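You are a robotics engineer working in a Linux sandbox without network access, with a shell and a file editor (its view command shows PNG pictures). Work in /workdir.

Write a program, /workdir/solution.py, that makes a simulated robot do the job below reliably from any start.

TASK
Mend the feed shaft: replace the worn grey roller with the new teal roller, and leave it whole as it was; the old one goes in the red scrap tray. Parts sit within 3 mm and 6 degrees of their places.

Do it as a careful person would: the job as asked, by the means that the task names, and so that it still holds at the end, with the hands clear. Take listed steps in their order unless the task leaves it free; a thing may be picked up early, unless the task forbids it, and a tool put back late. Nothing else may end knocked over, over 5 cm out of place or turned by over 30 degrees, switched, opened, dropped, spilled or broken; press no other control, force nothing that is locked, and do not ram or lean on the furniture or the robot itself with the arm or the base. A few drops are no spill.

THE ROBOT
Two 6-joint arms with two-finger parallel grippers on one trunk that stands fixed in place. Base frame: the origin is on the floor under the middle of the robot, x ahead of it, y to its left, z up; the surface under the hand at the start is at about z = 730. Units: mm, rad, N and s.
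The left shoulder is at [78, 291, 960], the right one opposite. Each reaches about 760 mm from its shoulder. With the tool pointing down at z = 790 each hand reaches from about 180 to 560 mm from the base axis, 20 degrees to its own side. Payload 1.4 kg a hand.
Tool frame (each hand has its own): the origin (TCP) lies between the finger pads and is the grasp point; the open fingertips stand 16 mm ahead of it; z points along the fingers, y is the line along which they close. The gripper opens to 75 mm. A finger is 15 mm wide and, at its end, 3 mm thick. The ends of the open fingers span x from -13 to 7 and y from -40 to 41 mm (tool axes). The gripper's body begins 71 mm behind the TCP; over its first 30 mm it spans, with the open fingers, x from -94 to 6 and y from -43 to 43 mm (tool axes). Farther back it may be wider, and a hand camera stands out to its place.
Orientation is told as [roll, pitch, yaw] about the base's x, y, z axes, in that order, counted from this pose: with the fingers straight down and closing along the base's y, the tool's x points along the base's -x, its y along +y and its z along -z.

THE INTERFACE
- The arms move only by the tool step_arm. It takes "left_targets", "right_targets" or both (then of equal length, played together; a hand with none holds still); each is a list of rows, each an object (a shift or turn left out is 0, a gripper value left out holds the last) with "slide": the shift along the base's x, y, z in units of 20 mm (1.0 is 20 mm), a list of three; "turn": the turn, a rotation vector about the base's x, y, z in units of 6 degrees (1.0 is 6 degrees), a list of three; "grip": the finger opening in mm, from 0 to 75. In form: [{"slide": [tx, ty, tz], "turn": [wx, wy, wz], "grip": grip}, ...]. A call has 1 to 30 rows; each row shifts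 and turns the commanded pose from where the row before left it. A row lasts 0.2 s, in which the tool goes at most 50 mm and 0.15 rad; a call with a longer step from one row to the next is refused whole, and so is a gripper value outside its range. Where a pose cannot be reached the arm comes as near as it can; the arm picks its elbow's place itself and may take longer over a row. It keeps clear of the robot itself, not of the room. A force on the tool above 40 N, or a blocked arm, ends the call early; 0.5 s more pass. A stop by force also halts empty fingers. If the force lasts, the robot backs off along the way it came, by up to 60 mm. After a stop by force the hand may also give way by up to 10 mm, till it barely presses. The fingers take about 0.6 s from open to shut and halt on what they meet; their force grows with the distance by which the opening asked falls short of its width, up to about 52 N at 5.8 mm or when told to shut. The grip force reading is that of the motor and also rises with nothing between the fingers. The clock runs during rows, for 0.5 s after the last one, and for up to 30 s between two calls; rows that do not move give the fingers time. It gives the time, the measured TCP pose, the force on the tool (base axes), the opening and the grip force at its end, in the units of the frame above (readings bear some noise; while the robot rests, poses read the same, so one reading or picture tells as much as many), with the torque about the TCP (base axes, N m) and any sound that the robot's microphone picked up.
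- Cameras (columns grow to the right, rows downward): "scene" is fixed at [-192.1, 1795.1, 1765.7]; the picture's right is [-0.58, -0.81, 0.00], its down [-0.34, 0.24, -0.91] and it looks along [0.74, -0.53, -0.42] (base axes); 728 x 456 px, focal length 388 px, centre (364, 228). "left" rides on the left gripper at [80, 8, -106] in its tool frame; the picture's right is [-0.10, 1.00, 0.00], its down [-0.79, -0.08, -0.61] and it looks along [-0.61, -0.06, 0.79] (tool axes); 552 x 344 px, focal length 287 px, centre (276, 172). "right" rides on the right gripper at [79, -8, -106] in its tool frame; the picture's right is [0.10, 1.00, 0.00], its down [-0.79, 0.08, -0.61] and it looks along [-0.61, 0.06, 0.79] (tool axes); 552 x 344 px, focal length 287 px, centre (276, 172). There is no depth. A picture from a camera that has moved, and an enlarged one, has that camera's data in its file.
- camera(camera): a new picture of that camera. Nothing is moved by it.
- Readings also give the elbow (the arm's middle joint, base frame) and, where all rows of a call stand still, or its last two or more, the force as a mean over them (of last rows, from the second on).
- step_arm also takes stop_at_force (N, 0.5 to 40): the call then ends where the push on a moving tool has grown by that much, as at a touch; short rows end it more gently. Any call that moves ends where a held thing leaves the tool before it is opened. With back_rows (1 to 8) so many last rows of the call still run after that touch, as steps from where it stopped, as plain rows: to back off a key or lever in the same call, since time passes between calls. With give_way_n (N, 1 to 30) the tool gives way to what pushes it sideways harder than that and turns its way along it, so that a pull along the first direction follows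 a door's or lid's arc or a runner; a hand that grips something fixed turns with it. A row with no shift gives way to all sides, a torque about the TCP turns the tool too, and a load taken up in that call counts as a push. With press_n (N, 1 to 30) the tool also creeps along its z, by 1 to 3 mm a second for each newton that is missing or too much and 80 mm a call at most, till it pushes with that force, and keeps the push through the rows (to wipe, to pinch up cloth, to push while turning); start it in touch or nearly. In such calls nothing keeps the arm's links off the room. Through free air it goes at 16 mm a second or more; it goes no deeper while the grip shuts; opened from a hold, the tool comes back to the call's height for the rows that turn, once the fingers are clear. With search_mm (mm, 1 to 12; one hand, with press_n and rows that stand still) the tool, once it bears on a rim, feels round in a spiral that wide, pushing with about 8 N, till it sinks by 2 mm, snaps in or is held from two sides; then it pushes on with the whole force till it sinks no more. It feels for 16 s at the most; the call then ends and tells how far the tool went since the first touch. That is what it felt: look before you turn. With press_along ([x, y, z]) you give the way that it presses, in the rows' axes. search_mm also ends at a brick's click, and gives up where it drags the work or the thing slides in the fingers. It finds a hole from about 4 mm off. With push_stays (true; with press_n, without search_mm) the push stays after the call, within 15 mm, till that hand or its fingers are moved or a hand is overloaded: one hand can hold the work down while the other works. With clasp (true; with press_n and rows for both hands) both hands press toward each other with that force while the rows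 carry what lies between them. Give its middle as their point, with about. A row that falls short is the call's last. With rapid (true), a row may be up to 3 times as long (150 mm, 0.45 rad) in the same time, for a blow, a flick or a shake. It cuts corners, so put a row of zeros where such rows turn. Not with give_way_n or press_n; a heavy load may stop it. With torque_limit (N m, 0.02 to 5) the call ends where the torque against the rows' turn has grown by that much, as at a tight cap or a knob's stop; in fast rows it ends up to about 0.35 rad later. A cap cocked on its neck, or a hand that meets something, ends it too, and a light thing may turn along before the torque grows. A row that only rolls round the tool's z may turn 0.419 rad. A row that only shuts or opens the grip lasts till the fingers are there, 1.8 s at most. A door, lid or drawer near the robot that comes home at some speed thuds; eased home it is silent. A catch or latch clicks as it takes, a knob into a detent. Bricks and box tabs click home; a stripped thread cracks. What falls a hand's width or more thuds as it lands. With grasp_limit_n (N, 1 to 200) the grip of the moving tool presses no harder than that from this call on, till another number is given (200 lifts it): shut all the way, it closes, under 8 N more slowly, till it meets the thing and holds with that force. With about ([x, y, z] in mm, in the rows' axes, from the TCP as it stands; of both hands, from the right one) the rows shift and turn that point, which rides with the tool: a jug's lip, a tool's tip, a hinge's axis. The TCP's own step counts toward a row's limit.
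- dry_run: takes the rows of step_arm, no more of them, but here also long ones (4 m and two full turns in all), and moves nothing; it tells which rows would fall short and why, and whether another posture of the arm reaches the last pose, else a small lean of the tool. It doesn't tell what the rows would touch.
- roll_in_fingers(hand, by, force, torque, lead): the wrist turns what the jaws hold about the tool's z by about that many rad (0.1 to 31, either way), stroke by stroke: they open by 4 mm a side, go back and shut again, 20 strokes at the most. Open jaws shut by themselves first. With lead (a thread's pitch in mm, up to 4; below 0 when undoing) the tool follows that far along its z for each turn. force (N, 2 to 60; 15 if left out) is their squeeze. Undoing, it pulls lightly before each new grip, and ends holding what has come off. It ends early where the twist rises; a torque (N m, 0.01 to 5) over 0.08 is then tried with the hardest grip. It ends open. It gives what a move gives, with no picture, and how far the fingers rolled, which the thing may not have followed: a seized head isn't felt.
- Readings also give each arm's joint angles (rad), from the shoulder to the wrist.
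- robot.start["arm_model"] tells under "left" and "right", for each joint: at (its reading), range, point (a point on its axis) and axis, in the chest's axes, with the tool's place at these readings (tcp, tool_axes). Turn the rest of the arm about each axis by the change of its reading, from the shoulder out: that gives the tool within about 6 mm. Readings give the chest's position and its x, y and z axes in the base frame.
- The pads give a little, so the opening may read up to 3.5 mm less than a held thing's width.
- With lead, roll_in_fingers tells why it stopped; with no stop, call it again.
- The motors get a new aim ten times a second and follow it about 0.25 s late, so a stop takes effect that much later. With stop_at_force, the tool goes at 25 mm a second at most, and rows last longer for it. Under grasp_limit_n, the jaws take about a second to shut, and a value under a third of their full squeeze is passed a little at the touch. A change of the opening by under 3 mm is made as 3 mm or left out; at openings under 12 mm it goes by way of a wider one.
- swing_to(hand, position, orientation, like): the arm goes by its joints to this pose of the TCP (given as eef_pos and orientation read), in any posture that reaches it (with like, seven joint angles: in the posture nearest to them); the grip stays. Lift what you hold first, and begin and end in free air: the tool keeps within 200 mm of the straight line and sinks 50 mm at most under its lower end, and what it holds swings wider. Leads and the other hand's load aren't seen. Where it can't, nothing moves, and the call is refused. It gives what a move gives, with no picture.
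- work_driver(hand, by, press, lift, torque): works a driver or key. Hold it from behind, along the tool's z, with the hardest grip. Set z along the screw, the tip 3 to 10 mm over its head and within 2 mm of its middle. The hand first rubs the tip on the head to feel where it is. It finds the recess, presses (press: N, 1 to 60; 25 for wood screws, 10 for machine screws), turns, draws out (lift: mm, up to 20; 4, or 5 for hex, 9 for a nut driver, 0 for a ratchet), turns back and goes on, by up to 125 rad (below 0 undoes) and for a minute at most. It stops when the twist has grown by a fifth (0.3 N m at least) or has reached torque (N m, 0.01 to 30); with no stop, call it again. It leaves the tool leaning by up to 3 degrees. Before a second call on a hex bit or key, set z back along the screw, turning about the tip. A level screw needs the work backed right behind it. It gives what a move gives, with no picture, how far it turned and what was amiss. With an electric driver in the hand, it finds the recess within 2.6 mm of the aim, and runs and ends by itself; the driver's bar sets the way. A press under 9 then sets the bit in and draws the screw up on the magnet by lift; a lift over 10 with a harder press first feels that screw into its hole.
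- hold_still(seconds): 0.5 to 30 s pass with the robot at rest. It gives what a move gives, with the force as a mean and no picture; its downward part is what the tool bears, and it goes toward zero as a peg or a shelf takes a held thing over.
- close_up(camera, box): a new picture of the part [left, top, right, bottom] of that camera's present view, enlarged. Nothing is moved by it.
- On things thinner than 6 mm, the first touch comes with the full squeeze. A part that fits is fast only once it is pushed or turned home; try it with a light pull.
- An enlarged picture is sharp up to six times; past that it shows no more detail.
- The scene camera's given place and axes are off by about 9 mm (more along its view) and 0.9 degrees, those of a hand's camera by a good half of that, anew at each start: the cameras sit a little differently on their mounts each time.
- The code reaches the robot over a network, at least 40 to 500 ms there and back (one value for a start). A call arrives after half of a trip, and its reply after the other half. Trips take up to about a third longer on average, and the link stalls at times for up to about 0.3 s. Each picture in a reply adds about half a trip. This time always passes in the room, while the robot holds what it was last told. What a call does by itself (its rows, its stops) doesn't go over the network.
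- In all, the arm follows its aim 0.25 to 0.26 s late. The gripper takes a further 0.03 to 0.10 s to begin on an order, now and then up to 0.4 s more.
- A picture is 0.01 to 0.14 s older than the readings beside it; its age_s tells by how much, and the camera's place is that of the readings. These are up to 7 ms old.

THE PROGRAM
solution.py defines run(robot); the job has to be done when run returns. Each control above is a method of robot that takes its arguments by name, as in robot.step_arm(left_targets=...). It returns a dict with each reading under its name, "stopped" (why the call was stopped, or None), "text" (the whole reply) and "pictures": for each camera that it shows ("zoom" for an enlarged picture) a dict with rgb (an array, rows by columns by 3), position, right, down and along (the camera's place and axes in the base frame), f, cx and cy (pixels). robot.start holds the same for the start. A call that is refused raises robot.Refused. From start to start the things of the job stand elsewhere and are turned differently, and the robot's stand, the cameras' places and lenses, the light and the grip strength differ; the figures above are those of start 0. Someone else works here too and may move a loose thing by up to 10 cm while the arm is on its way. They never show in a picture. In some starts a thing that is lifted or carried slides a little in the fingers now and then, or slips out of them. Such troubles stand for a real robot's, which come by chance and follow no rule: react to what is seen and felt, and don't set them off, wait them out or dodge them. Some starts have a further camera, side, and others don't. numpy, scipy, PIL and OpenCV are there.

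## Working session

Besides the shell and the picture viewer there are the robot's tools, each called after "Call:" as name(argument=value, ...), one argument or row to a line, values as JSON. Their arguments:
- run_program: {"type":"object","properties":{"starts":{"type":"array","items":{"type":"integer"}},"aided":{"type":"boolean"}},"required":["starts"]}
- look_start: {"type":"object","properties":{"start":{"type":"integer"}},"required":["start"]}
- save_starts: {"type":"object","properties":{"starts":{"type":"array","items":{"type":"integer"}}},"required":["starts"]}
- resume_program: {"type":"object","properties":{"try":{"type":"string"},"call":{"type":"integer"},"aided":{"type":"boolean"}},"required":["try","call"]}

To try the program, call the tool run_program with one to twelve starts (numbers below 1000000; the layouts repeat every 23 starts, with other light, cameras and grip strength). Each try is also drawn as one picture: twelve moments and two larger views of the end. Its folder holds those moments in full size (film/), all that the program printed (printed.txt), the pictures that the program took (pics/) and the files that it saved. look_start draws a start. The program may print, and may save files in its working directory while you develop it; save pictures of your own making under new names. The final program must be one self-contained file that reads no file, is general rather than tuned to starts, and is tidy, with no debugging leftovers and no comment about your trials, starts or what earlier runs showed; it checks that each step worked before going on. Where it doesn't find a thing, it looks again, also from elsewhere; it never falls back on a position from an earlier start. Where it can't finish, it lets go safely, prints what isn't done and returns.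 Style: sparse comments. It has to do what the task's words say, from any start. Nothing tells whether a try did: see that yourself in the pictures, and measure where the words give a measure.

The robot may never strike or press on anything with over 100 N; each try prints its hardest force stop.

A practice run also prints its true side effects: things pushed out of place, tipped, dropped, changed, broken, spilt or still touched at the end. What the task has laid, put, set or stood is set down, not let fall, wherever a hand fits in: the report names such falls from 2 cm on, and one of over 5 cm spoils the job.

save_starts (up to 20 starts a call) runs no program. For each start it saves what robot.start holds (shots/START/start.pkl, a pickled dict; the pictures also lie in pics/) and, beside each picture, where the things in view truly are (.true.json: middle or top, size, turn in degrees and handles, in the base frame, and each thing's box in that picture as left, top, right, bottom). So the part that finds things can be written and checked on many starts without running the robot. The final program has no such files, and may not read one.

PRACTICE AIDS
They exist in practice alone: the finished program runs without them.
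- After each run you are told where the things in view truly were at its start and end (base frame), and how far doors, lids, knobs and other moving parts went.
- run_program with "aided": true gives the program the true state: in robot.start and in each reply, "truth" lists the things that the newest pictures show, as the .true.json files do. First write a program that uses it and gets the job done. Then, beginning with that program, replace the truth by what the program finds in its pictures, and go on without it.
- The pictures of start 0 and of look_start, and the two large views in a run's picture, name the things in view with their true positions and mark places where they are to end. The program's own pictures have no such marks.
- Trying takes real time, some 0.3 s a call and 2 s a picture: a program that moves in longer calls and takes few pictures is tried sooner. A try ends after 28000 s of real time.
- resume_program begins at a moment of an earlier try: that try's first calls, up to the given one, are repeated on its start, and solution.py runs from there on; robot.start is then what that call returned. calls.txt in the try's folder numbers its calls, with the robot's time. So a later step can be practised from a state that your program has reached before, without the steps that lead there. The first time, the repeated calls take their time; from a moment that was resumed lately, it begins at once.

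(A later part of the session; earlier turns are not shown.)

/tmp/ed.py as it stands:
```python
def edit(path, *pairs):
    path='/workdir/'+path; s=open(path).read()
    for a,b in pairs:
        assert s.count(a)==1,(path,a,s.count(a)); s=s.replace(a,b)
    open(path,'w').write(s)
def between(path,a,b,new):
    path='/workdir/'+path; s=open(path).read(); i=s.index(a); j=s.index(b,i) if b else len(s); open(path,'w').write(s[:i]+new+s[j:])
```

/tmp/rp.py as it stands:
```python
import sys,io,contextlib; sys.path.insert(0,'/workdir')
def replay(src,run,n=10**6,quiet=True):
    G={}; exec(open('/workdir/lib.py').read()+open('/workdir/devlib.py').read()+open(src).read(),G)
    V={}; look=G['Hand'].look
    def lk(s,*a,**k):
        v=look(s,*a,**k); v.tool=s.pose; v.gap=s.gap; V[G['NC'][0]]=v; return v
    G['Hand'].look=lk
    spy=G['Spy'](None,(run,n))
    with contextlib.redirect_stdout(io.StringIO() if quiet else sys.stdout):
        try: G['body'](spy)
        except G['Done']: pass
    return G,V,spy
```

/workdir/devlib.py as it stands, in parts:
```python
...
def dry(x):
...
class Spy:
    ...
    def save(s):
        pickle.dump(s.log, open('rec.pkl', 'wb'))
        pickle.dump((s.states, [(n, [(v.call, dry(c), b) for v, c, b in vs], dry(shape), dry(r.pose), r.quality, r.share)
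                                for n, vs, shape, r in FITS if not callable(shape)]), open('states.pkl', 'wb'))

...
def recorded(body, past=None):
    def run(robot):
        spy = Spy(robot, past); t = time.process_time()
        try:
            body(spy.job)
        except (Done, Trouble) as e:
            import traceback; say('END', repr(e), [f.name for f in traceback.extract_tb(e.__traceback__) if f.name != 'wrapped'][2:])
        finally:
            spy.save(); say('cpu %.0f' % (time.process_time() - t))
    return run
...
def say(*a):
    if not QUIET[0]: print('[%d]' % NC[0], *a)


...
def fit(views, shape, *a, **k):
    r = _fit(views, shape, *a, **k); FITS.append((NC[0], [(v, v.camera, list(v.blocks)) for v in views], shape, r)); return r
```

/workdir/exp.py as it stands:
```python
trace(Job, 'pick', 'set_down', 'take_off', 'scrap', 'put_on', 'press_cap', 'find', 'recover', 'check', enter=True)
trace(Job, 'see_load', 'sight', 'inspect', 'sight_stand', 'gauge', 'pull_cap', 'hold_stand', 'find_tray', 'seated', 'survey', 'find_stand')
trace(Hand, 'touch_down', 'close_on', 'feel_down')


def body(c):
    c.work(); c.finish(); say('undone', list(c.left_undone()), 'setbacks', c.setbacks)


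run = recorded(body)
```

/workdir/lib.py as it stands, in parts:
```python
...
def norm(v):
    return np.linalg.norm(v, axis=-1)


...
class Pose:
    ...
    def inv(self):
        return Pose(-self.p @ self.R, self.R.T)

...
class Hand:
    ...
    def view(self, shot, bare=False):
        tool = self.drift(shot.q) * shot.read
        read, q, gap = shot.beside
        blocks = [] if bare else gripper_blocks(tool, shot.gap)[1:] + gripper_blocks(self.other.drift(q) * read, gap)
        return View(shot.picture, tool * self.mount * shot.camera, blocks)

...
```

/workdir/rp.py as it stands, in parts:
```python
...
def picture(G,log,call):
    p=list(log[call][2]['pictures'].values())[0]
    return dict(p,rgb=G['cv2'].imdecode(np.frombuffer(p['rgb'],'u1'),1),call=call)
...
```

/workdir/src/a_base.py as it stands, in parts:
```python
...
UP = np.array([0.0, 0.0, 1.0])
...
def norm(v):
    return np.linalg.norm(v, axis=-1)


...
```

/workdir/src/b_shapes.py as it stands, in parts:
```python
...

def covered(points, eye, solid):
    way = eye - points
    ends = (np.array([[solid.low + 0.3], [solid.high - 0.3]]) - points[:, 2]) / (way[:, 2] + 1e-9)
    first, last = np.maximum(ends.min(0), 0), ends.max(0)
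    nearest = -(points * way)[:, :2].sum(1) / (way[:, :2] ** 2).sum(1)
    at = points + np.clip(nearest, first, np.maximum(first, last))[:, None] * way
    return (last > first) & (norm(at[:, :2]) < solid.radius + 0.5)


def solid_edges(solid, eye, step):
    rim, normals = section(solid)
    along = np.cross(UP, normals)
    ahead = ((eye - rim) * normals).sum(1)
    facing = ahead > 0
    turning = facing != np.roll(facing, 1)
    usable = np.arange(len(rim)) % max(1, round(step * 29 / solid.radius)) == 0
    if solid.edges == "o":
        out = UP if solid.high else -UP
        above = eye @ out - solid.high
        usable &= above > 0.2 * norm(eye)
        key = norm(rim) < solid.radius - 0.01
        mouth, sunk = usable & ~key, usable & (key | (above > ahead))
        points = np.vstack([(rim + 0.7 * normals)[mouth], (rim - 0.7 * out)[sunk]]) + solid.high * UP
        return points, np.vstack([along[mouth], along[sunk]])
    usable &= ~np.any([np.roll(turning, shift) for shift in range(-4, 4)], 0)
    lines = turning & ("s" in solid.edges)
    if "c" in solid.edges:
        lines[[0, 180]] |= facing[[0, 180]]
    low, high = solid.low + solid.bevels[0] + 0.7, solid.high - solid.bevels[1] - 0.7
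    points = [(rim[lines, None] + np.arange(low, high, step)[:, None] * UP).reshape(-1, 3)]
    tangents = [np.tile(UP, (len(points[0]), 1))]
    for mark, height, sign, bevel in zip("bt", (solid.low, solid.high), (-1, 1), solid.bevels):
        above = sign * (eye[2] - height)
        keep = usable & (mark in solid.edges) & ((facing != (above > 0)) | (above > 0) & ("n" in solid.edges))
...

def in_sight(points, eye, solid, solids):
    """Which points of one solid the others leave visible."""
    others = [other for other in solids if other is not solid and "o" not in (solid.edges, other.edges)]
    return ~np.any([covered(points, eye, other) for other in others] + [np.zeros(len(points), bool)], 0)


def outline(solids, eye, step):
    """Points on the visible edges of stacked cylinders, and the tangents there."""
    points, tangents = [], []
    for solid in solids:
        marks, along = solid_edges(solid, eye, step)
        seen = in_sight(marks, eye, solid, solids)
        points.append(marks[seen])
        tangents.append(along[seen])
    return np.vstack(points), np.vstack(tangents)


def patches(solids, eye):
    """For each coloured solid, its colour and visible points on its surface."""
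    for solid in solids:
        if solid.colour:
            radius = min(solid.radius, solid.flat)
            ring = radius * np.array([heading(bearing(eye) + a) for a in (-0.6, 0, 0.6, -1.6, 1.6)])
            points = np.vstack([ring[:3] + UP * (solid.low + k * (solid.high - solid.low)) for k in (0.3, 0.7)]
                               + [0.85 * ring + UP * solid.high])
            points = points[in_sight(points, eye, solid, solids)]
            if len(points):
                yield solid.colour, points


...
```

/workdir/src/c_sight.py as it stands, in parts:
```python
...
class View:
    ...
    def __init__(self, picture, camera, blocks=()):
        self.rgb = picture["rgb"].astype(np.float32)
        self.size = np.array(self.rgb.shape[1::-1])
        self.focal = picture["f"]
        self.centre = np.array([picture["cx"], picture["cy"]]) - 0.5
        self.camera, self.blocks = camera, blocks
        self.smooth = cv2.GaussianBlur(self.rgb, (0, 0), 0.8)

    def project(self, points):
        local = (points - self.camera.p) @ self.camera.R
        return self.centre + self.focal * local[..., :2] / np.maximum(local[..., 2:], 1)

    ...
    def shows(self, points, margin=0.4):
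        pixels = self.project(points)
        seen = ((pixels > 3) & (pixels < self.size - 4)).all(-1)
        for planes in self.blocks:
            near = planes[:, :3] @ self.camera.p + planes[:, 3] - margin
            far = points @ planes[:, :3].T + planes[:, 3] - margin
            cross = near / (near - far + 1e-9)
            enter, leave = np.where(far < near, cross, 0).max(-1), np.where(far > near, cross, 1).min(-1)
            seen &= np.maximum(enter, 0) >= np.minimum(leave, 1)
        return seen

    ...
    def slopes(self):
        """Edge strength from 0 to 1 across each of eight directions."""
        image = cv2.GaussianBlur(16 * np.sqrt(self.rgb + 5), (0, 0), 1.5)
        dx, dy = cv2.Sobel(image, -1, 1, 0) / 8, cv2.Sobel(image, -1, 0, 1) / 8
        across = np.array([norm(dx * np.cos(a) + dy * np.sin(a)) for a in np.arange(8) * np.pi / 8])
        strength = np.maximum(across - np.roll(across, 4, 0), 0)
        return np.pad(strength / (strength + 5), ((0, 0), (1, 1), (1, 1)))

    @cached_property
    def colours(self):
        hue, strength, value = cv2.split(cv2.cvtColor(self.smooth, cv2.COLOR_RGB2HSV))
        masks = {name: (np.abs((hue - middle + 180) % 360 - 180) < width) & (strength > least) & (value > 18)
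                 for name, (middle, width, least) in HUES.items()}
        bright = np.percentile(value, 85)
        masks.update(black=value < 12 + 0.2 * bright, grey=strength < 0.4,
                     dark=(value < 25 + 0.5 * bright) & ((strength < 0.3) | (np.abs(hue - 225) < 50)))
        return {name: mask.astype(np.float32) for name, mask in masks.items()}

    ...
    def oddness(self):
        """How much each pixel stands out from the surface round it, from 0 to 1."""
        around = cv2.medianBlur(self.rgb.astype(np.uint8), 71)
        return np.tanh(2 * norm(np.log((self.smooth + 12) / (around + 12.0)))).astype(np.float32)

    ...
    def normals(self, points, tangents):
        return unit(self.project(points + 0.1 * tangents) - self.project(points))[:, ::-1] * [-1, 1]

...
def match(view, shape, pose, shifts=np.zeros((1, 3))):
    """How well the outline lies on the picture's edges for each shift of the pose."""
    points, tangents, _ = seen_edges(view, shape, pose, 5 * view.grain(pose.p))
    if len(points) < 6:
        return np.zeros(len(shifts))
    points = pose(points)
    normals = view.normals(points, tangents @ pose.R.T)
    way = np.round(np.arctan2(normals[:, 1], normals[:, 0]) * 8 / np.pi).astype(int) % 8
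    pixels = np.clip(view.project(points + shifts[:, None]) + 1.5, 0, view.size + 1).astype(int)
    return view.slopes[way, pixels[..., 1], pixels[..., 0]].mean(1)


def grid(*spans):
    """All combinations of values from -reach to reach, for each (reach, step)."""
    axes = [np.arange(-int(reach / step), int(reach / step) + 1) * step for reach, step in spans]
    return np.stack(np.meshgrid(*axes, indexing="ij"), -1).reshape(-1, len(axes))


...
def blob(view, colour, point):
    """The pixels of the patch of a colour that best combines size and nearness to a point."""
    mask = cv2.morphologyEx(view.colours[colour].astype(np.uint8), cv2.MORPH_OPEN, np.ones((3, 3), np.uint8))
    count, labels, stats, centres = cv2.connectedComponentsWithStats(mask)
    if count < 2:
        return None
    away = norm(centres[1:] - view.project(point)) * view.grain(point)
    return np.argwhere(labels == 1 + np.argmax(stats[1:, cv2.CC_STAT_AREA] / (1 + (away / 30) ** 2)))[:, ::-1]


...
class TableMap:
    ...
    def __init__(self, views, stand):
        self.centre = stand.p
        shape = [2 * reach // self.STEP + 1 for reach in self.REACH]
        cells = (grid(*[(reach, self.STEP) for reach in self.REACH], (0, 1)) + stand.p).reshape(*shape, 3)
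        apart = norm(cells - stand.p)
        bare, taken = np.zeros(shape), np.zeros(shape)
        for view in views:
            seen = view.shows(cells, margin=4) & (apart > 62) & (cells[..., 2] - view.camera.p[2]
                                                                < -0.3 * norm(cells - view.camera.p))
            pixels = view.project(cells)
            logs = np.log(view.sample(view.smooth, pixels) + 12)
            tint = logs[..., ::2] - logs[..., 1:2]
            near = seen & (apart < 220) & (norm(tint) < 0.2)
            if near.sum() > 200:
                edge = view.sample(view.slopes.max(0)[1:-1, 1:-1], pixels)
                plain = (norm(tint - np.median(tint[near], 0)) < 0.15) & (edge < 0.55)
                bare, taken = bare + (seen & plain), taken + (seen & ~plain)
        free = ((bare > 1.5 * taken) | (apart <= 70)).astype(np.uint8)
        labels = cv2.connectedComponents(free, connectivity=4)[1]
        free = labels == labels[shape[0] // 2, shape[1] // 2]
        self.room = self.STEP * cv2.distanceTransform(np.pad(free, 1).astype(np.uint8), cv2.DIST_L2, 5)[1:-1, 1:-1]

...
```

View /workdir/v/a.png

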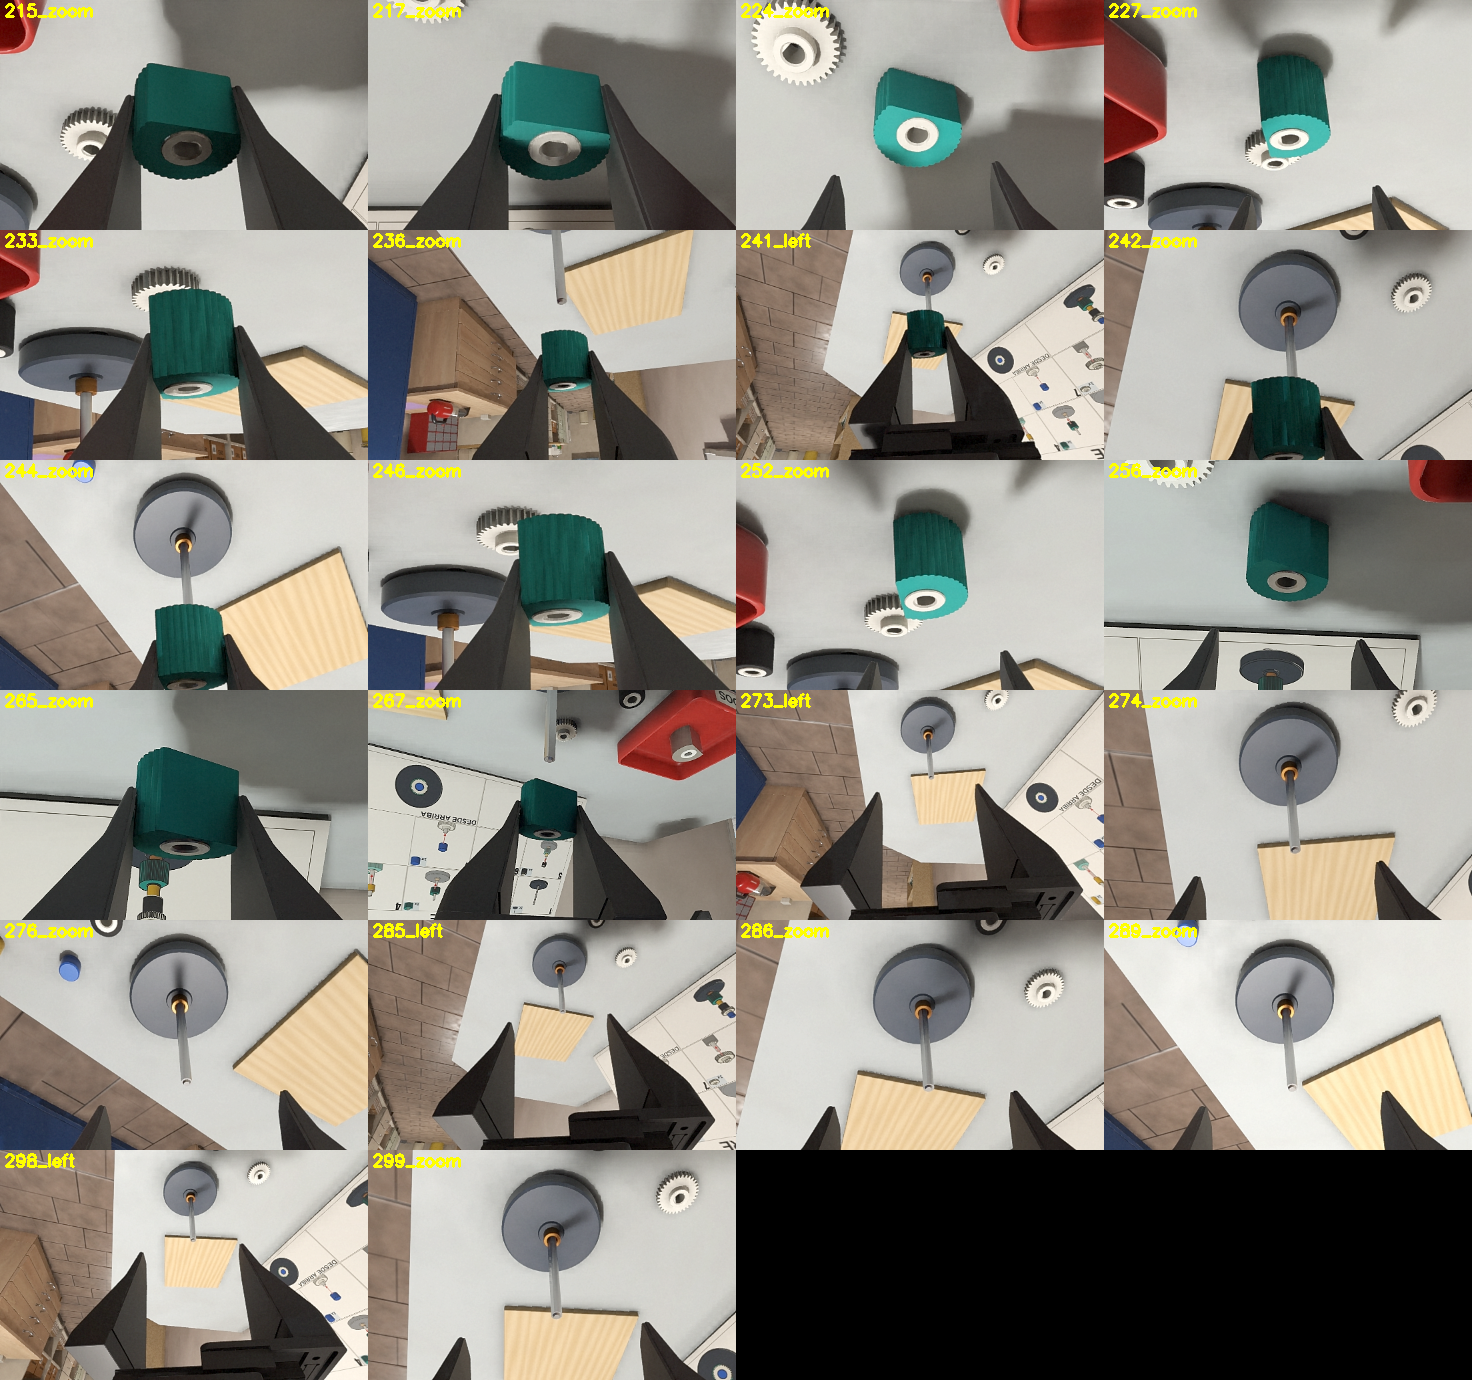

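```bash
cd /workdir
ls shots | tr '\n' ' '; python3 - <<'E'
import json,glob,numpy as np
print(np.__version__)
for s in range(20):
    T={}
    for f in glob.glob(f'shots/{s}/pics/*.true.json')+glob.glob(f'shots/{s}/*.true.json'):
        d=json.load(open(f))
        for t in (d if isinstance(d,list) else d.get('things',d)):
            T[t['name']]=t
    if s==0: print(T)
    o=[]
    for n in ('feed shaft stand','new teal roller','red scrap tray','roller board','feed shaft leaflet'):
        t=T.get(n)
        o.append('%s(%4.0f,%4.0f|%4.0f)'%(n.split()[-1][:4],*(t.get('centre') or t.get('middle'))[:2],t.get('yaw',t.get('turn',0))) if t else '-')
    print(s,*o)
E
```

```text
0 1 10 11 12 13 14 15 16 17 18 19 2 23 28 3 35 4 5 6 7 8 9 2.3.5
{'feed shaft stand': {'name': 'feed shaft stand', 'centre': [500.0, 103.0, 792.0], 'size': [90.0, 90.0, 124.0], 'yaw': -129.0, 'tilt': 0, 'foot_top_z': [730.0, 854.0], 'box': [221, 161, 277, 208]}, 'new teal roller': {'name': 'new teal roller', 'centre': [428.0, -133.0, 754.0], 'size': [36.0, 28.0, 30.0], 'yaw': -110.0, 'tilt': 0, 'foot_top_z': [739.0, 769.0], 'box': [66, 155, 102, 183]}, 'shaft spacer': {'name': 'shaft spacer', 'centre': [500.0, 103.0, 798.0], 'size': [15.0, 14.0, 16.0], 'yaw': -129.0, 'tilt': 0, 'foot_top_z': [790.0, 806.0], 'box': [242, 204, 252, 212]}, 'feed roller': {'name': 'feed roller', 'centre': [500.0, 103.0, 819.0], 'size': [24.0, 23.0, 26.0], 'yaw': -129.0, 'tilt': 0, 'foot_top_z': [806.0, 832.0], 'box': [237, 210, 255, 224]}, 'drive gear': {'name': 'drive gear', 'centre': [500.0, 103.0, 839.0], 'size': [34.0, 34.0, 14.0], 'yaw': -129.0, 'tilt': 0, 'foot_top_z': [832.0, 846.0], 'box': [232, 220, 257, 241]}, 'retaining cap': {'name': 'retaining cap', 'centre': [500.0, 103.0, 854.0], 'size': [17.0, 17.0, 14.0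], 'yaw': -129.0, 'tilt': 0, 'foot_top_z': [847.0, 861.0], 'box': [236, 233, 250, 250]}, 'worn grey roller': {'name': 'worn grey roller', 'centre': [503.0, 101.0, 775.0], 'size': [36.0, 28.0, 30.0], 'yaw': -129.0, 'tilt': 0, 'foot_top_z': [760.0, 790.0], 'box': [235, 187, 260, 214]}, 'scrap': {'name': 'scrap', 'top': [490.0, 319.0, 734.0], 'size': [114.0, 114.0], 'yaw': -73.0}, 'roller board': {'name': 'roller board', 'centre': [407.0, -167.0, 734.0], 'size': [200.0, 160.0, 9.0], 'yaw': -85.0, 'tilt': 0, 'foot_top_z': [730.0, 739.0], 'box': [0, 89, 149, 202]}, 'red scrap tray': {'name': 'red scrap tray', 'centre': [490.0, 319.0, 746.0], 'size': [120.0, 120.0, 32.0], 'yaw': -73.0, 'tilt': 0, 'foot_top_z': [730.0, 762.0], 'box': [339, 124, 435, 200]}}
0 stan( 500, 103|-129) roll( 428,-133|-110) tray( 490, 319| -73) boar( 407,-167| -85) -
1 stan( 480,  20| -81) roll( 491,-262|  -4) tray( 521, 194|-125) boar( 546,-271| -97) -
2 stan( 419, -61| -51) roll( 602, -52| 120) tray( 302, 103| -43) boar( 614,-139| -32) leaf( 674, 176| -47)
3 stan( 466, -89|-143) roll( 435,-288| -26) tray( 541, 163| -92) boar( 465,-308| -84) -
4 stan( 465, 207| -98) roll( 440,-126| -48) tray( 491, 363| -97) boar( 459, -33| -91) -
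5 stan( 464,  80| -99) roll( 591,-199| 153) tray( 513, 288| -78) boar( 490,-129| -80) -
6 stan( 513,  86| -44) roll( 388,-211|-142) tray( 440, 284|-126) boar( 426,-188| -72) -
7 stan( 526,  65| -85) roll( 446,-215|  74) tray( 453, 281|-117) boar( 457,-127| -93) -
8 stan( 479,  37|-136) roll( 434,-271|  71) tray( 546, 205|-114) boar( 505,-227|-105) -
9 stan( 442,  64| -77) roll( 645,-122| 156) tray( 304, 193| -33) - -
10 stan( 547,  94|-133) roll( 529,-225| -28) tray( 498, 243| -87) boar( 509,-136| -82) -
11 stan( 464,   1| -98) roll( 399,-255|  -8) tray( 396, 152|-112) boar( 383,-231| -76) leaf( 670, -49| -83)
12 stan( 472, -76|-124) roll( 545,-277|-154) tray( 465, 127| -94) boar( 447,-287| -63) -
13 stan( 440,  51| -12) roll( 624,-154|-153) tray( 285, 161| -50) boar( 601,-194| -48) leaf( 702, 141| -46)
14 stan( 473, 148| -91) roll( 398, -24| 161) tray( 422, 336| -95) boar( 380, -96| -73) leaf( 665, 167| -95)
15 stan( 470, 191| -55) roll( 450, -90|  39) tray( 521, 351| -72) boar( 502, -15| -82) -
16 stan( 472,  -8| -82) roll( 430,-259| 179) tray( 457, 166| -78) boar( 508,-277| -78) -
17 stan( 478,  63|-108) roll( 393,-240| -47) tray( 479, 259| -87) boar( 408,-147| -96) leaf( 718,  89| -80)
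18 stan( 434,  35| -86) roll( 400,-174|-173) tray( 613, 128|-145) boar( 336,-149|-148) leaf( 615,-269|-130)
19 stan( 478, 106|-153) roll( 494,-103|-151) tray( 579, 323| -67) boar( 533,-147|-102) -
```

```bash
cd /workdir && cat /tmp/ed.py /tmp/replay.py /tmp/prof.py rp.py; cp /tmp/{ed,replay,prof,pics,tr,rd}.py v/ 2>/dev/null; grep -n "!" runs/037_start*/printed.txt | cut -c1-260 | head -30
```

```text
def edit(path, *pairs):
    path='/workdir/'+path; s=open(path).read()
    for a,b in pairs:
        assert s.count(a)==1,(path,a,s.count(a)); s=s.replace(a,b)
    open(path,'w').write(s)
def between(path,a,b,new):
    path='/workdir/'+path; s=open(path).read(); i=s.index(a); j=s.index(b,i) if b else len(s); open(path,'w').write(s[:i]+new+s[j:])
"""replay.py RUN from [to] : offline replay of current solution.py body on the recorded replies"""
import sys
G={}; exec(open('/workdir/solution.py').read(),G)
spy=G['Spy'](None,(sys.argv[1],int(sys.argv[2])))
if len(sys.argv)>3: spy.past=spy.past[:int(sys.argv[3])-int(sys.argv[2])]
try: G['body'](spy.job)
except G['Done']: pass
import cProfile,pstats,sys
G={}; exec(compile(open('/workdir/solution.py').read(),'sol','exec'),G)
spy=G['Spy'](None,(sys.argv[1],int(sys.argv[2]))); spy.past=spy.past[:int(sys.argv[3])-int(sys.argv[2])]
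def go():
    try: G['body'](spy.job)
    except G['Done']: pass
cProfile.run('go()','/tmp/p.out'); pstats.Stats('/tmp/p.out').sort_stats('cumtime').print_stats('sol',22)
"""rp.py RUN call[:k,k|:b] ... [cN] [xS] : draws the fits that RUN made at those calls to v/a.png (N columns, crop share S)."""
import sys,pickle,numpy as np
def namespace():
    G={}; exec(open('/workdir/lib.py').read()+'\n'+open('/workdir/devlib.py').read(),G); return G
def picture(G,log,call):
    p=list(log[call][2]['pictures'].values())[0]
    return dict(p,rgb=G['cv2'].imdecode(np.frombuffer(p['rgb'],'u1'),1),call=call)
if __name__=='__main__':
    G=namespace(); run=sys.argv[1]; log=pickle.load(open(run+'/rec.pkl','rb')); fits=pickle.load(open(run+'/states.pkl','rb'))[1]
    cols=next((int(a[1:]) for a in sys.argv[2:] if a[0]=='c'),3); crop=next((float(a[1:]) for a in sys.argv[2:] if a[0]=='x'),1); ims=[]
    for c in [a for a in sys.argv[2:] if a[0].isdigit()]:
        c,_,k=c.partition(':'); fs=[f for f in fits if f[0]==int(c)]
        fs=[max(fs,key=lambda f:f[4])] if k=='b' else [fs[int(x)] for x in k.split(',')] if k else fs
        for n,vs,shape,pose,q,share in fs:
            shape,pose=G['wet'](shape),G['wet'](pose)
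            for call,cam,blocks in vs:
                im=G['overlay'](G['View'](picture(G,log,call),G['wet'](cam),blocks),shape,pose)
                m=int(im.shape[1]*(1-crop)/2); im=im[:,m:im.shape[1]-m].copy()
                G['cv2'].putText(im,'%d q%.2f'%(call,q),(3,14),0,.5,(0,255,255)); ims.append(im)
            print(n,G['ps'](pose),'q %.2f share %.2f'%(q,share))
    G['sheet'](ims,'/workdir/v/a.png',min(cols,len(ims)))
runs/037_start0/printed.txt:9:  ! 65 heard: pop 
runs/037_start0/printed.txt:13:  ! 74 stopped in row 6 ( []
runs/037_start0/printed.txt:14:  ! 75 stopped in row 4 ( []
runs/037_start0/printed.txt:22:  ! 93 stopped in row 10  []
runs/037_start0/printed.txt:30:  ! 109 stopped in row 9 ( []
runs/037_start0/printed.txt:38:  ! 125 stopped in row 6 ( []
runs/037_start0/printed.txt:39:  ! 126 stopped in row 5 ( []
runs/037_start0/printed.txt:49:  ! 149 stopped in row 22  []
runs/037_start0/printed.txt:73:  ! 200 left hand out of reach, approached as far as the arm can: row 10 (row 10: joint 4 at its end (1 is at the shoulder); short by 13.0 mm and 0.035 rad) 
runs/037_start0/printed.txt:79:  ! 212 stopped in row 5 ( []
runs/037_start0/printed.txt:80:  ! 213 stopped in row 5 ( []
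runs/037_start0/printed.txt:89:  ! 229 stopped in row 9 ( []
runs/037_start0/printed.txt:101:  ! 257 the left tool went since the first touch: [0.0, 0.1, -0.1] 
runs/037_start0/printed.txt:114:  ! 284 the left tool went since the first touch: [0.1, 0.2, -0.1] 
runs/037_start0/printed.txt:127:  ! 311 the left tool went since the first touch: [-0.1, 0.1, -0.4] 
runs/037_start0/printed.txt:140:  ! 340 the left tool went since the first touch: [0.0, 0.1, 0.0] 
runs/037_start0/printed.txt:150:  ! 367 heard: snap 
```

```bash
cd /workdir && cut -c1-170 runs/037_start0/printed.txt
```

```text
[36]    survey  <[498.4 108.1 730. ] tilt [0. 0.] yaw 141> [486.29 326.8  734.  ] 5 q [0.79 0.78 0.79]
[36] find teal
[40]    inspect True <[ 421.6 -131.   737.1] tilt [-0.   0.1] yaw 161> q [0.24 0.16 0.19]
[40] take_off cap
[44]    sight_stand   q [0.82] F [-0. -0.  1.] gap 37.0
[52]    hold_stand <[475.4  86.8 758.3] tilt [34.3 32. ] z-0.57 yaw -47>  q [] F [-4. -4. 14.] gap 0.0
[53]    sight_stand   q [0.79] F [-0.  0.  1.] gap 37.0
[58]    close_on   q [] F [-3.  2. -0.] gap 15.7
  ! 65 heard: pop 
[65]    pull_cap   q [] F [ 0. -1. -2.] gap 15.7
[70] set_down L <[428.9  52.  730. ] tilt [ 0.1 -0.1] yaw -149>
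[72]    see_load  <[ 3.2 -0.  17.9] tilt [-28.2  -4.9] z-0.87 yaw -170> q [0.61 0.71] F [-1.  1.  2.] gap 15.7
  ! 74 stopped in row 6 ( []
  ! 75 stopped in row 4 ( []
[75]    touch_down 2.7  q [] F [-0. -0.  0.] gap 15.7
[78]    sight True <[427.7  51.5 734.7] tilt [ 0.1 -0.1] yaw -149> q [0.67] F [ 2. -2. -2.] gap 35.7
[78] take_off gear
[81]    sight_stand   q [0.84] F [-0. -1.  1.] gap 53.8
[86]    close_on   q [] F [-3.  2.  0.] gap 32.3
[89] set_down L <[471.1 192.6 730.1] tilt [-0.2 -0. ] yaw 96>
[91]    see_load  <[ 7.5  2.1 19.1] tilt [-28.3  -4.7] z-0.87 yaw -171> q [0.78 0.79] F [-1.  1.  1.] gap 32.3
  ! 93 stopped in row 10  []
[93]    touch_down -1.4  q [] F [ 1. -1. -0.] gap 32.3
[96]    sight True <[470.9 193.6 729.7] tilt [-0.2 -0. ] yaw 96> q [0.84] F [ 0. -0. -2.] gap 52.3
[96] take_off feed
[99]    sight_stand   q [0.75] F [-0. -0.  1.] gap 44.3
[102]    close_on   q [] F [-3.  2.  1.] gap 22.7
[105] set_down L <[415.7 137.2 730. ] tilt [-0.1 -0.1] yaw 146>
[107]    see_load  <[ 6.   1.2 25.1] tilt [-28.4  -4.7] z-0.87 yaw -171> q [0.22 0.38 0.25] F [-1. -0.  1.] gap 22.7
  ! 109 stopped in row 9 ( []
[109]    touch_down -0.6  q [] F [-1. -0.  2.] gap 22.7
[112]    sight True <[415.3 137.2 729.9] tilt [-0.  -0.1] yaw 146> q [0.84] F [ 0. -0. -3.] gap 42.9
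[112] take_off spacer
[115]    sight_stand   q [0.81] F [-4.  1.  0.] gap 34.7
[118]    close_on   q [] F [-3.  1.  0.] gap 13.4
[121] set_down L <[527.5 206.2 730.1] tilt [-0.4 -0. ] yaw 84>
[123]    see_load  <[ 4.2  1.7 20.9] tilt [-28.5  -4.3] z-0.86 yaw -172> q [0.86 0.86] F [-0. -0.  3.] gap 13.4
  ! 125 stopped in row 6 ( []
  ! 126 stopped in row 5 ( []
[126]    touch_down -0.5  q [] F [ 4. -1.  2.] gap 13.4
[129]    sight True <[527.  204.5 730. ] tilt [-0.4 -0. ] yaw 84> q [0.91] F [ 0.  1. -2.] gap 33.4
[129] take_off grey
[132]    sight_stand   q [0.81] F [-0.  0.  2.] gap 56.5
[139]    close_on   q [] F [-4.  1.  2.] gap 34.7
[142] scrap L
[144]    find_tray  [486.23 325.35 734.  ] q [] F [ 2. -0.  1.] gap 34.7
[145]    see_load  <[ 9.7 -0.8 27.1] tilt [-33.5   0.7] z-0.81 yaw 179> q [0.71 0.72] F [ 2. -0.  1.] gap 34.7
[147]    see_load  <[ 9.4 -0.7 27.6] tilt [-33.5   1.1] z-0.81 yaw 179> q [0.71 0.71] F [0. 0. 0.] gap 34.7
  ! 149 stopped in row 22  []
[149]    touch_down -3.1  q [] F [-0. -0. -1.] gap 34.7
[153]    find_tray  [487.25 324.45 734.  ] q [] F [-3. -0. -2.] gap 54.7
[153] pick R teal G(yaw -90 pitch 36)
[157]    sight True <[ 421.8 -126.5  734.1] tilt [0.  0.2] yaw 161> q [0.63] F [-1. -0.  2.] gap 48.0
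[161]    close_on   q [] F [-0. -1.  2.] gap 27.5
[163]    see_load  <[-4.2 10.1 25.6] tilt [  0.5 -33.8] z-0.81 yaw -89> q [0.6  0.73] F [ 0. -1. -2.] gap 27.5
[163] put_on R
[167]    sight_stand   q [0.94] F [-0.  0.  3.] gap 74.9
[169]    see_load  <[-4.3 11.2 26. ] tilt [  0.7 -33.7] z-0.81 yaw -89> q [0.64 0.66] F [4. 3. 1.] gap 27.5
[172]    gauge  <[  0.7   3.3 130. ] tilt [-0.1 -0.4] yaw -0> q [0.97 0.93 0.59] F [4. 4. 0.] gap 27.5
[176]    gauge  <[ -0.3   1.7 128.7] tilt [ 0.  -0.1] yaw -0> q [0.99 0.94 0.62] F [3. 3. 2.] gap 27.5
[180]    gauge  <[ -0.6   0.5 130.1] tilt [0.  0.1] yaw -0> q [0.96 0.95 0.67] F [4. 3. 1.] gap 27.5
[181]    feel_down  <[-0.4  0.6 52.3] tilt [-0.1  0.4] yaw -0> q [] F [-0. -0.  1.] gap 27.5
[182]    feel_down  <[-0.7  0.4 44. ] tilt [-0.2  0.4] yaw -0> q [] F [ 0. -0.  1.] gap 27.5
[184]    feel_down  <[-0.4  0.5 36.4] tilt [0.  0.5] yaw -0> q [] F [ 0. -1.  0.] gap 27.5
[186]    feel_down  <[-0.9  0.4 28.9] tilt [-0.   0.4] yaw -0> q [] F [-1. -1.  4.] gap 27.5
[189]    sight_stand   q [0.72] F [ 3.  3. -2.] gap 47.5
[189]    seated True  q [0.71]
[189] pick L spacer G(yaw -60 pitch 10)
[193]    sight True <[525.8 206.9 729.6] tilt [-0.4 -0. ] yaw 84> q [0.9] F [-0.  0.  1.] gap 34.7
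[197]    close_on   q [] F [-3.  0.  1.] gap 13.4
[199]    see_load  <[-0.3  1.6 18.7] tilt [ 4.6 -8.3] z-0.99 yaw -62> q [0.79 0.79] F [ 0.  0. -2.] gap 13.4
[199] set_down L <[457.9  -1.2 730. ] tilt [0.  0.2] yaw 53>
  ! 200 left hand out of reach, approached as far as the arm can: row 10 (row 10: joint 4 at its end (1 is at the shoulder); short by 13.0 mm and 0.035 rad) 
Setback: the left hand didn't get where it should
[200] recover
[208]    find_stand  <[498.9 109.  730.5] tilt [0.  0.2] yaw 141> [487.25 324.45 734.  ] 1 q [0.97 0.93]
[208] set_down L <[526.9 207.  730. ] tilt [ 0.1 -0.2] yaw 94>
[210]    see_load  <[-0.3  1.5 18.6] tilt [ 4.6 -8.3] z-0.99 yaw -62> q [0.91 0.91] F [-1. -1.  2.] gap 13.4
  ! 212 stopped in row 5 ( []
  ! 213 stopped in row 5 ( []
[213]    touch_down 2.1  q [] F [-4.  1.  0.] gap 13.3
[216]    sight True <[525.5 206.6 730.6] tilt [ 0.1 -0.2] yaw 94> q [0.86] F [ 0.  0. -2.] gap 33.3
[216] pick L spacer G(yaw -70 pitch 10)
[219]    sight True <[525.5 206.8 730. ] tilt [ 0.1 -0.2] yaw 94> q [0.93] F [-3. -0. -1.] gap 33.3
[223]    close_on   q [] F [-5.  2.  1.] gap 13.6
[225]    see_load  <[ 0.4  0.4 20.1] tilt [ 3.5 -9.6] z-0.98 yaw -70> q [0.87 0.88] F [ 2.  0. -2.] gap 13.6
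[225] set_down L <[372.9  81.  730. ] tilt [-0.  -0.2] yaw 65>
[227]    see_load  <[-0.1  0.3 20.2] tilt [ 3.5 -9.5] z-0.98 yaw -70> q [0.81 0.81] F [-0.  0.  2.] gap 13.6
  ! 229 stopped in row 9 ( []
[229]    touch_down 0.7  q [] F [ 1. -0.  2.] gap 13.6
[232]    sight True <[372.1  81.1 732. ] tilt [-0.  -0.2] yaw 65> q [0.93] F [ 1. -1. -2.] gap 33.6
[232] pick L spacer G(yaw -160 pitch 30)
[235]    sight True <[373.1  80.2 729.9] tilt [-0.  -0.2] yaw 65> q [0.94] F [-0. -0.  1.] gap 33.6
[241]    close_on   q [] F [ 1. -1.  1.] gap 13.4
[243]    see_load  <[ 4.9  3.1 20.8] tilt [-27.   -9.9] z-0.87 yaw -160> q [0.33 0.35 0.31] F [-1. -1. -2.] gap 13.4
[243] put_on L
[247]    sight_stand   q [0.82] F [1. 1. 2.] gap 74.6
[249]    see_load  <[ 5.9  2.1 20.6] tilt [-27.   -9.9] z-0.87 yaw -160> q [0.67 0.76] F [1. 1. 2.] gap 13.4
[252]    gauge  <[  1.9   1.5 130.1] tilt [-0.2 -0.7] yaw 0> q [0.95 0.81 0.71] F [ 1. -1.  2.] gap 13.4
[256]    gauge  <[ -0.1   0.1 128.1] tilt [ 0.1 -0.3] yaw 0> q [0.95 0.82 0.7 ] F [-1.  1.  0.] gap 13.4
  ! 257 the left tool went since the first touch: [0.0, 0.1, -0.1] 
[257]    feel_down  <[ 0.6 -2.1 60.3] tilt [ 0.5 -0.2] yaw -1> q [] F [-3.  0.  6.] gap 13.4
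[260]    sight_stand   q [0.77] F [ 3. -2. -2.] gap 33.4
[260]    seated True  q [0.87]
[260] pick L feed G(yaw -170 pitch 30)
[264]    sight True <[414.7 136.6 730.1] tilt [-0.  -0.1] yaw 146> q [0.77] F [ 3. -1. -3.] gap 44.5
[268]    close_on   q [] F [-1.  0.  1.] gap 22.7
[270]    see_load  <[ 6.8  1.5 25.1] tilt [-28.3  -5.1] z-0.87 yaw -170> q [0.66 0.64] F [ 1.  0. -2.] gap 22.7
[270] put_on L
[274]    sight_stand   q [0.67] F [-0.  0.  2.] gap 74.6
[276]    see_load  <[ 7.1  1.6 25.1] tilt [-28.3  -5.1] z-0.87 yaw -170> q [0.74 0.76] F [0. 0. 1.] gap 22.7
[279]    gauge  <[ -0.3   1.3 132.7] tilt [-0.1 -0.1] yaw 0> q [0.86 0.7  0.57] F [-0. -1.  1.] gap 22.7
[283]    gauge  <[  0.3  -0.3 128.4] tilt [-0.2 -0.1] yaw -0> q [0.87 0.68 0.65] F [ 1. -0.  1.] gap 22.7
  ! 284 the left tool went since the first touch: [0.1, 0.2, -0.1] 
[284]    feel_down  <[-0.4 -0.7 76.4] tilt [ 0.9 -0.8] yaw -0> q [] F [ 0. -0.  6.] gap 22.7
[287]    sight_stand   q [0.75] F [ 3. -2. -2.] gap 42.7
[287]    seated True  q [0.88]
[287] pick L gear G(yaw -170 pitch 30)
[291]    sight True <[470.7 195.3 729.1] tilt [-0.1 -0. ] yaw 96> q [0.8] F [-0. -0.  2.] gap 53.8
[295]    close_on   q [] F [-1.  0.  2.] gap 32.3
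[297]    see_load  <[ 9.6  2.9 19. ] tilt [-28.   -5.5] z-0.87 yaw -167> q [0.74 0.81] F [ 0. -1. -2.] gap 32.3
[297] put_on L
[301]    sight_stand   q [0.68] F [1. 1. 1.] gap 74.6
[303]    see_load  <[ 8.3  1.6 18.7] tilt [-28.   -5.5] z-0.87 yaw -167> q [0.72 0.73] F [-4.  2.  0.] gap 32.3
[306]    gauge  <[  0.5  -0.1 133.2] tilt [-0.3 -0.6] yaw 0> q [0.77 0.7  0.62] F [-0. -0.  1.] gap 32.3
[310]    gauge  <[  0.7   1.1 127.9] tilt [-0.5 -0.6] yaw 0> q [0.75 0.68 0.61] F [0. 1. 2.] gap 32.3
  ! 311 the left tool went since the first touch: [-0.1, 0.1, -0.4] 
[311]    feel_down  <[ -0.3   0.8 101. ] tilt [1.  0.3] yaw 1> q [] F [-4.  2.  4.] gap 32.2
[314]    sight_stand   q [0.7] F [ 3. -1. -1.] gap 52.2
[314]    seated True  q [0.73]
[314] pick L cap G(yaw -190 pitch 30)
[318]    sight True <[426.4  53.1 734.9] tilt [ 0.1 -0.1] yaw -149> q [0.59] F [-1.  1.  0.] gap 37.1
[324]    close_on   q [] F [1. 1. 2.] gap 15.7
[326]    see_load  <[ 4.4 -1.2 20.3] tilt [-28.1   5.2] z-0.87 yaw 169> q [0.68 0.8 ] F [ 0.  0. -2.] gap 15.7
[326] put_on L
[330]    sight_stand   q [0.72] F [-1.  1.  2.] gap 74.6
[332]    see_load  <[ 4.4  0.4 20.6] tilt [-28.1   5.2] z-0.87 yaw 169> q [0.66 0.77] F [-4.  2. -0.] gap 15.7
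[335]    gauge  <[ -5.3   1.8 131.1] tilt [-0.4  1.7] yaw -0> q [0.76 0.69 0.68] F [ 2. -1.  1.] gap 15.7
[339]    gauge  <[  0.1  -1.1 130.1] tilt [-0.2  0.8] yaw -0> q [0.74 0.73 0.7 ] F [ 0. -1.  2.] gap 15.7
  ! 340 the left tool went since the first touch: [0.0, 0.1, 0.0] 
[340]    feel_down  <[ -0.2  -1.  117.7] tilt [0.7 0.3] yaw -1> q [] F [-5.  2.  4.] gap 15.7
[343]    sight_stand   q [0.66] F [ 5. -2.  0.] gap 35.5
[343]    seated False  q [0.35]
Setback: the cap isn't on its seat
[343] recover
[353]    seated True  q [0.83]
[353]    find_stand  <[498.9 108.6 730.2] tilt [0.2 0.5] yaw 141> [487.25 324.45 734.  ] 5 q [0.86 0.93 0.83]
[353] press_cap L
[356]    sight_stand   q [0.82] F [-1.  0. -1.] gap 0.0
  ! 367 heard: snap 
[369] check
[374]    find_stand  <[498.6 108.8 730.1] tilt [0.2 0.3] yaw 141> [487.25 324.45 734.  ] 5 q [0.86 0.88]
[376]    find_tray  [488.13 323.15 734.  ] q [] F [ 3. -1.  0.] gap 75.0
[381] undone [] setbacks 2
[381] cpu 100
```

```bash
cd /workdir && cp -r src /tmp/src_v2 && python3 - <<'E'
import sys; sys.path.insert(0,'/tmp')
from ed import *
between('src/c_sight.py','''    pixels = np.clip(view.project(points + shifts[:, None]) + 1.5''','''

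def grid(''','''    local, scores = np.float32(view.camera.inv(points).T[:, None]), []
    (column, row), rows = (view.centre + 1).tolist(), int(view.size[1]) + 2
    for some in np.array_split(np.float32(shifts @ view.camera.R), 1 + len(shifts) // 400):
        x, y, z = local + some.T[..., None]
        scale = float(view.focal) / np.maximum(z, 1)
        y = np.clip(y * scale + row, 0, rows - 1) + np.float32(way * rows)
        scores.append(cv2.remap(view.slopes.reshape(8 * rows, -1), x * scale + column, y, cv2.INTER_NEAREST).mean(1))
    return np.concatenate(scores) / 255
''')
edit('src/c_sight.py',
('''Edge strength from 0 to 1 across''','''Edge strength from 0 to 255 across'''),
('''        across = np.array([norm(dx * np.cos(a) + dy * np.sin(a)) for a in np.arange(8) * np.pi / 8])
        strength = np.maximum(across - np.roll(across, 4, 0), 0)
        return np.pad(strength / (strength + 5), ((0, 0), (1, 1), (1, 1)))
''','''        ways = np.float32(np.arange(8) * np.pi / 8)
        across = np.array([np.sqrt(cv2.transform((dx * np.cos(a) + dy * np.sin(a)) ** 2, np.ones((1, 3)))) for a in ways])
        strength = np.maximum(across - np.roll(across, 4, 0), 0)
        return np.pad(np.uint8(255 * strength / (strength + 5)), ((0, 0), (1, 1), (1, 1)))
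'''),
('(edge < 0.55)','(edge < 140)'),
('''        return {name: mask.astype(np.float32) for name, mask in masks.items()}''','''        return {name: np.uint8(mask) for name, mask in masks.items()}'''),
('view.colours[colour].astype(np.uint8), cv2.MORPH_OPEN','view.colours[colour], cv2.MORPH_OPEN'),
('''        self.rgb = picture["rgb"].astype(np.float32)
''','''        self.rgb = picture["rgb"]
'''),
('cv2.GaussianBlur(self.rgb, (0, 0), 0.8)','cv2.GaussianBlur(np.float32(self.rgb), (0, 0), 0.8)'),
('16 * np.sqrt(self.rgb + 5)','16 * np.sqrt(np.float32(self.rgb) + 5)'),
('cv2.medianBlur(self.rgb.astype(np.uint8), 71)','cv2.medianBlur(np.ascontiguousarray(self.rgb, np.uint8), 71)'),
)
edit('devlib.py',
("[(v.call, dry(c), b) for v, c, b in vs]","[(v, dry(c), b) for v, c, b in vs]"),
("[(v, v.camera, list(v.blocks)) for v in views]","[(v.call, v.camera, list(v.blocks)) for v in views]"),
("say('cpu %.0f' % (time.process_time() - t))","say('cpu %.0f MB %d' % (time.process_time() - t, __import__('resource').getrusage(0).ru_maxrss / 1024))"),
)
E
./build.sh devlib.py exp.py && /usr/bin/time -f "%e s %M KB" python3 /tmp/prof.py runs/037_start0 0 41 2>&1 | cut -c1-150 | grep -v '^$' | head -40
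```

```text
bash: line 176: /usr/bin/time: No such file or directory
```

```bash
cd /workdir && echo "import resource; print('MB',resource.getrusage(0).ru_maxrss/1024)" >> /tmp/prof.py && python3 /tmp/prof.py runs/037_start0 0 41 2>&1 | cut -c1-150 | grep -v '^$' | head -40
```

```text
[36]    survey  <[498.5 108.1 730. ] tilt [0. 0.] yaw 141> [486.39 326.86 734.  ] 5 q [0.79 0.8  0.82]
[36] find teal
[40]    inspect True <[ 421.7 -131.1  737.2] tilt [-0.   0.1] yaw 161> q [0.23 0.15 0.18]
[40] take_off cap
Mon Dec 28 22:54:58 2026    /tmp/p.out
         13973109 function calls (13812166 primitive calls) in 41.423 seconds
   Ordered by: cumulative time
   List reduced from 619 to 148 due to restriction <'sol'>
   List reduced from 148 to 22 due to restriction <22>
   ncalls  tottime  percall  cumtime  percall filename:lineno(function)
        1    0.000    0.000   41.423   41.423 sol:1879(body)
        1    0.000    0.000   41.423   41.423 sol:1640(work)
        3    0.000    0.000   41.423   13.808 sol:1599(step)
      4/3    0.001    0.000   41.423   13.808 sol:1850(wrapped)
        1    0.001    0.001   31.913   31.913 sol:961(survey)
     1623    9.432    0.006   25.769    0.016 sol:462(match)
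     2039    0.047    0.000   15.084    0.007 sol:455(seen_edges)
      180    0.038    0.000   14.878    0.083 sol:486(hunt)
     1993    0.172    0.000   13.430    0.007 sol:293(outline)
        1    0.002    0.002   11.192   11.192 sol:978(calibrate)
        1    0.000    0.000    9.460    9.460 sol:1128(find)
        1    0.000    0.000    9.459    9.459 sol:1110(inspect)
       20    0.001    0.000    9.452    0.473 sol:550(track)
        1    0.004    0.004    9.325    9.325 sol:649(recognise)
        1    0.043    0.043    8.671    8.671 sol:558(search)
    21335    0.281    0.000    8.001    0.000 sol:287(in_sight)
   191782    3.259    0.000    7.430    0.000 sol:247(covered)
        1    0.000    0.000    7.426    7.426 sol:1010(turn_stand)
     2917    4.015    0.001    7.387    0.003 sol:385(shows)
        1    0.000    0.000    6.918    6.918 sol:663(best_turn)
      792    0.006    0.000    6.916    0.009 sol:666(<genexpr>)
    18003    1.879    0.000    6.645    0.000 sol:256(solid_edges)
MB 311.8046875
```

```bash
cd /workdir && python3 - <<'E'
import sys; sys.path.insert(0,'/tmp')
from ed import *
between('src/b_shapes.py','def covered(','def solid_edges(','')
between('src/b_shapes.py','def in_sight(','def patches(','''def in_sight(points, eye, solid, solids):
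    """Which points of one solid the others leave visible."""
    others = [other[:3] for other in solids if other is not solid and "o" not in (solid.edges, other.edges)]
    radius, low, high = np.reshape(others, (-1, 3)).T[..., None]
    way = eye - points
    ends = (np.array([low + 0.3, high - 0.3]) - points[:, 2]) / (way[:, 2] + 1e-9)
    first, last = np.maximum(ends.min(0), 0), ends.max(0)
    nearest = -(points * way)[:, :2].sum(1) / (way[:, :2] ** 2).sum(1)
    at = points[:, :2] + np.clip(nearest, first, np.maximum(first, last))[..., None] * way[:, :2]
    return ~((last > first) & (norm(at) < radius + 0.5)).any(0)


def outline(solids, eye, step):
    """Points on the visible edges of stacked cylinders, and the tangents there."""
    points, tangents = [np.zeros((0, 3))], [np.zeros((0, 3))]
    for solid in solids:
        if solid.edges:
            marks, along = solid_edges(solid, eye, step)
            seen = in_sight(marks, eye, solid, solids)
            points.append(marks[seen])
            tangents.append(along[seen])
    return np.vstack(points), np.vstack(tangents)


''')
edit('src/b_shapes.py',
('''    along = np.cross(UP, normals)
''','''    along = normals[:, [1, 0, 2]] * [-1, 1, 0]
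'''),
('''    usable &= ~np.any([np.roll(turning, shift) for shift in range(-4, 4)], 0)
''','''    usable[(np.flatnonzero(turning)[:, None] + np.arange(-4, 4)) % len(rim)] = False
'''))
edit('src/c_sight.py',
('''            far = points @ planes[:, :3].T + planes[:, 3] - margin
''','''            far = points @ planes[:, :3].T + planes[:, 3] - margin
            if ((near > 0) & (far > 0)).any(-1).all():
                continue
'''))
edit('src/a_base.py',
('''    return np.linalg.norm(v, axis=-1)''','''    return np.sqrt(np.square(v).sum(-1))'''))
E
./build.sh devlib.py exp.py && python3 /tmp/prof.py runs/037_start0 0 41 2>&1 | cut -c1-150 | grep -v '^$' | head -40; python3 -c "
import solution,resource; print(resource.getrusage(0).ru_maxrss/1024)"; ls -la runs/037_start0/*.pkl; free -m
```

```text
[36]    survey  <[498.5 108.1 730. ] tilt [0. 0.] yaw 141> [486.39 326.86 734.  ] 5 q [0.79 0.8  0.82]
[36] find teal
[40]    inspect True <[ 421.7 -131.1  737.2] tilt [-0.   0.1] yaw 161> q [0.23 0.15 0.18]
[40] take_off cap
Mon Dec 28 22:55:45 2026    /tmp/p.out
         4027144 function calls (4010564 primitive calls) in 27.111 seconds
   Ordered by: cumulative time
   List reduced from 619 to 147 due to restriction <'sol'>
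   List reduced from 147 to 22 due to restriction <22>
   ncalls  tottime  percall  cumtime  percall filename:lineno(function)
        1    0.000    0.000   27.111   27.111 sol:1879(body)
        1    0.000    0.000   27.111   27.111 sol:1640(work)
        3    0.000    0.000   27.111    9.037 sol:1599(step)
      4/3    0.002    0.000   27.111    9.037 sol:1850(wrapped)
        1    0.002    0.002   18.287   18.287 sol:961(survey)
     1623    9.423    0.006   15.049    0.009 sol:462(match)
      180    0.036    0.000   12.672    0.070 sol:486(hunt)
        1    0.000    0.000    8.782    8.782 sol:1128(find)
        1    0.000    0.000    8.782    8.782 sol:1110(inspect)
        1    0.004    0.004    8.666    8.666 sol:649(recognise)
        1    0.002    0.002    8.326    8.326 sol:978(calibrate)
       20    0.001    0.000    6.605    0.330 sol:550(track)
     2917    3.377    0.001    5.880    0.002 sol:383(shows)
        1    0.036    0.036    3.768    3.768 sol:558(search)
     2039    0.035    0.000    3.289    0.002 sol:455(seen_edges)
        1    0.042    0.042    2.624    2.624 sol:674(__init__)
     1993    0.088    0.000    2.425    0.001 sol:290(outline)
        1    0.003    0.003    2.132    2.132 sol:1099(candidates)
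        1    0.008    0.008    2.122    2.122 sol:579(likely_places)
      582    0.239    0.000    2.095    0.004 sol:539(colour_share)
       80    0.001    0.000    1.714    0.021 sol:1870(fit)
       80    0.084    0.001    1.713    0.021 sol:504(fit)
MB 299.9375
89.75390625
-rw-r--r-- 1 agent agent 28925019 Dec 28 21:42 runs/037_start0/rec.pkl
-rw-r--r-- 1 agent agent  1807048 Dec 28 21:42 runs/037_start0/states.pkl
               total        used        free      shared  buff/cache   available
Mem:            3984         337        3527          13         342        3647
Swap:              0           0           0
```

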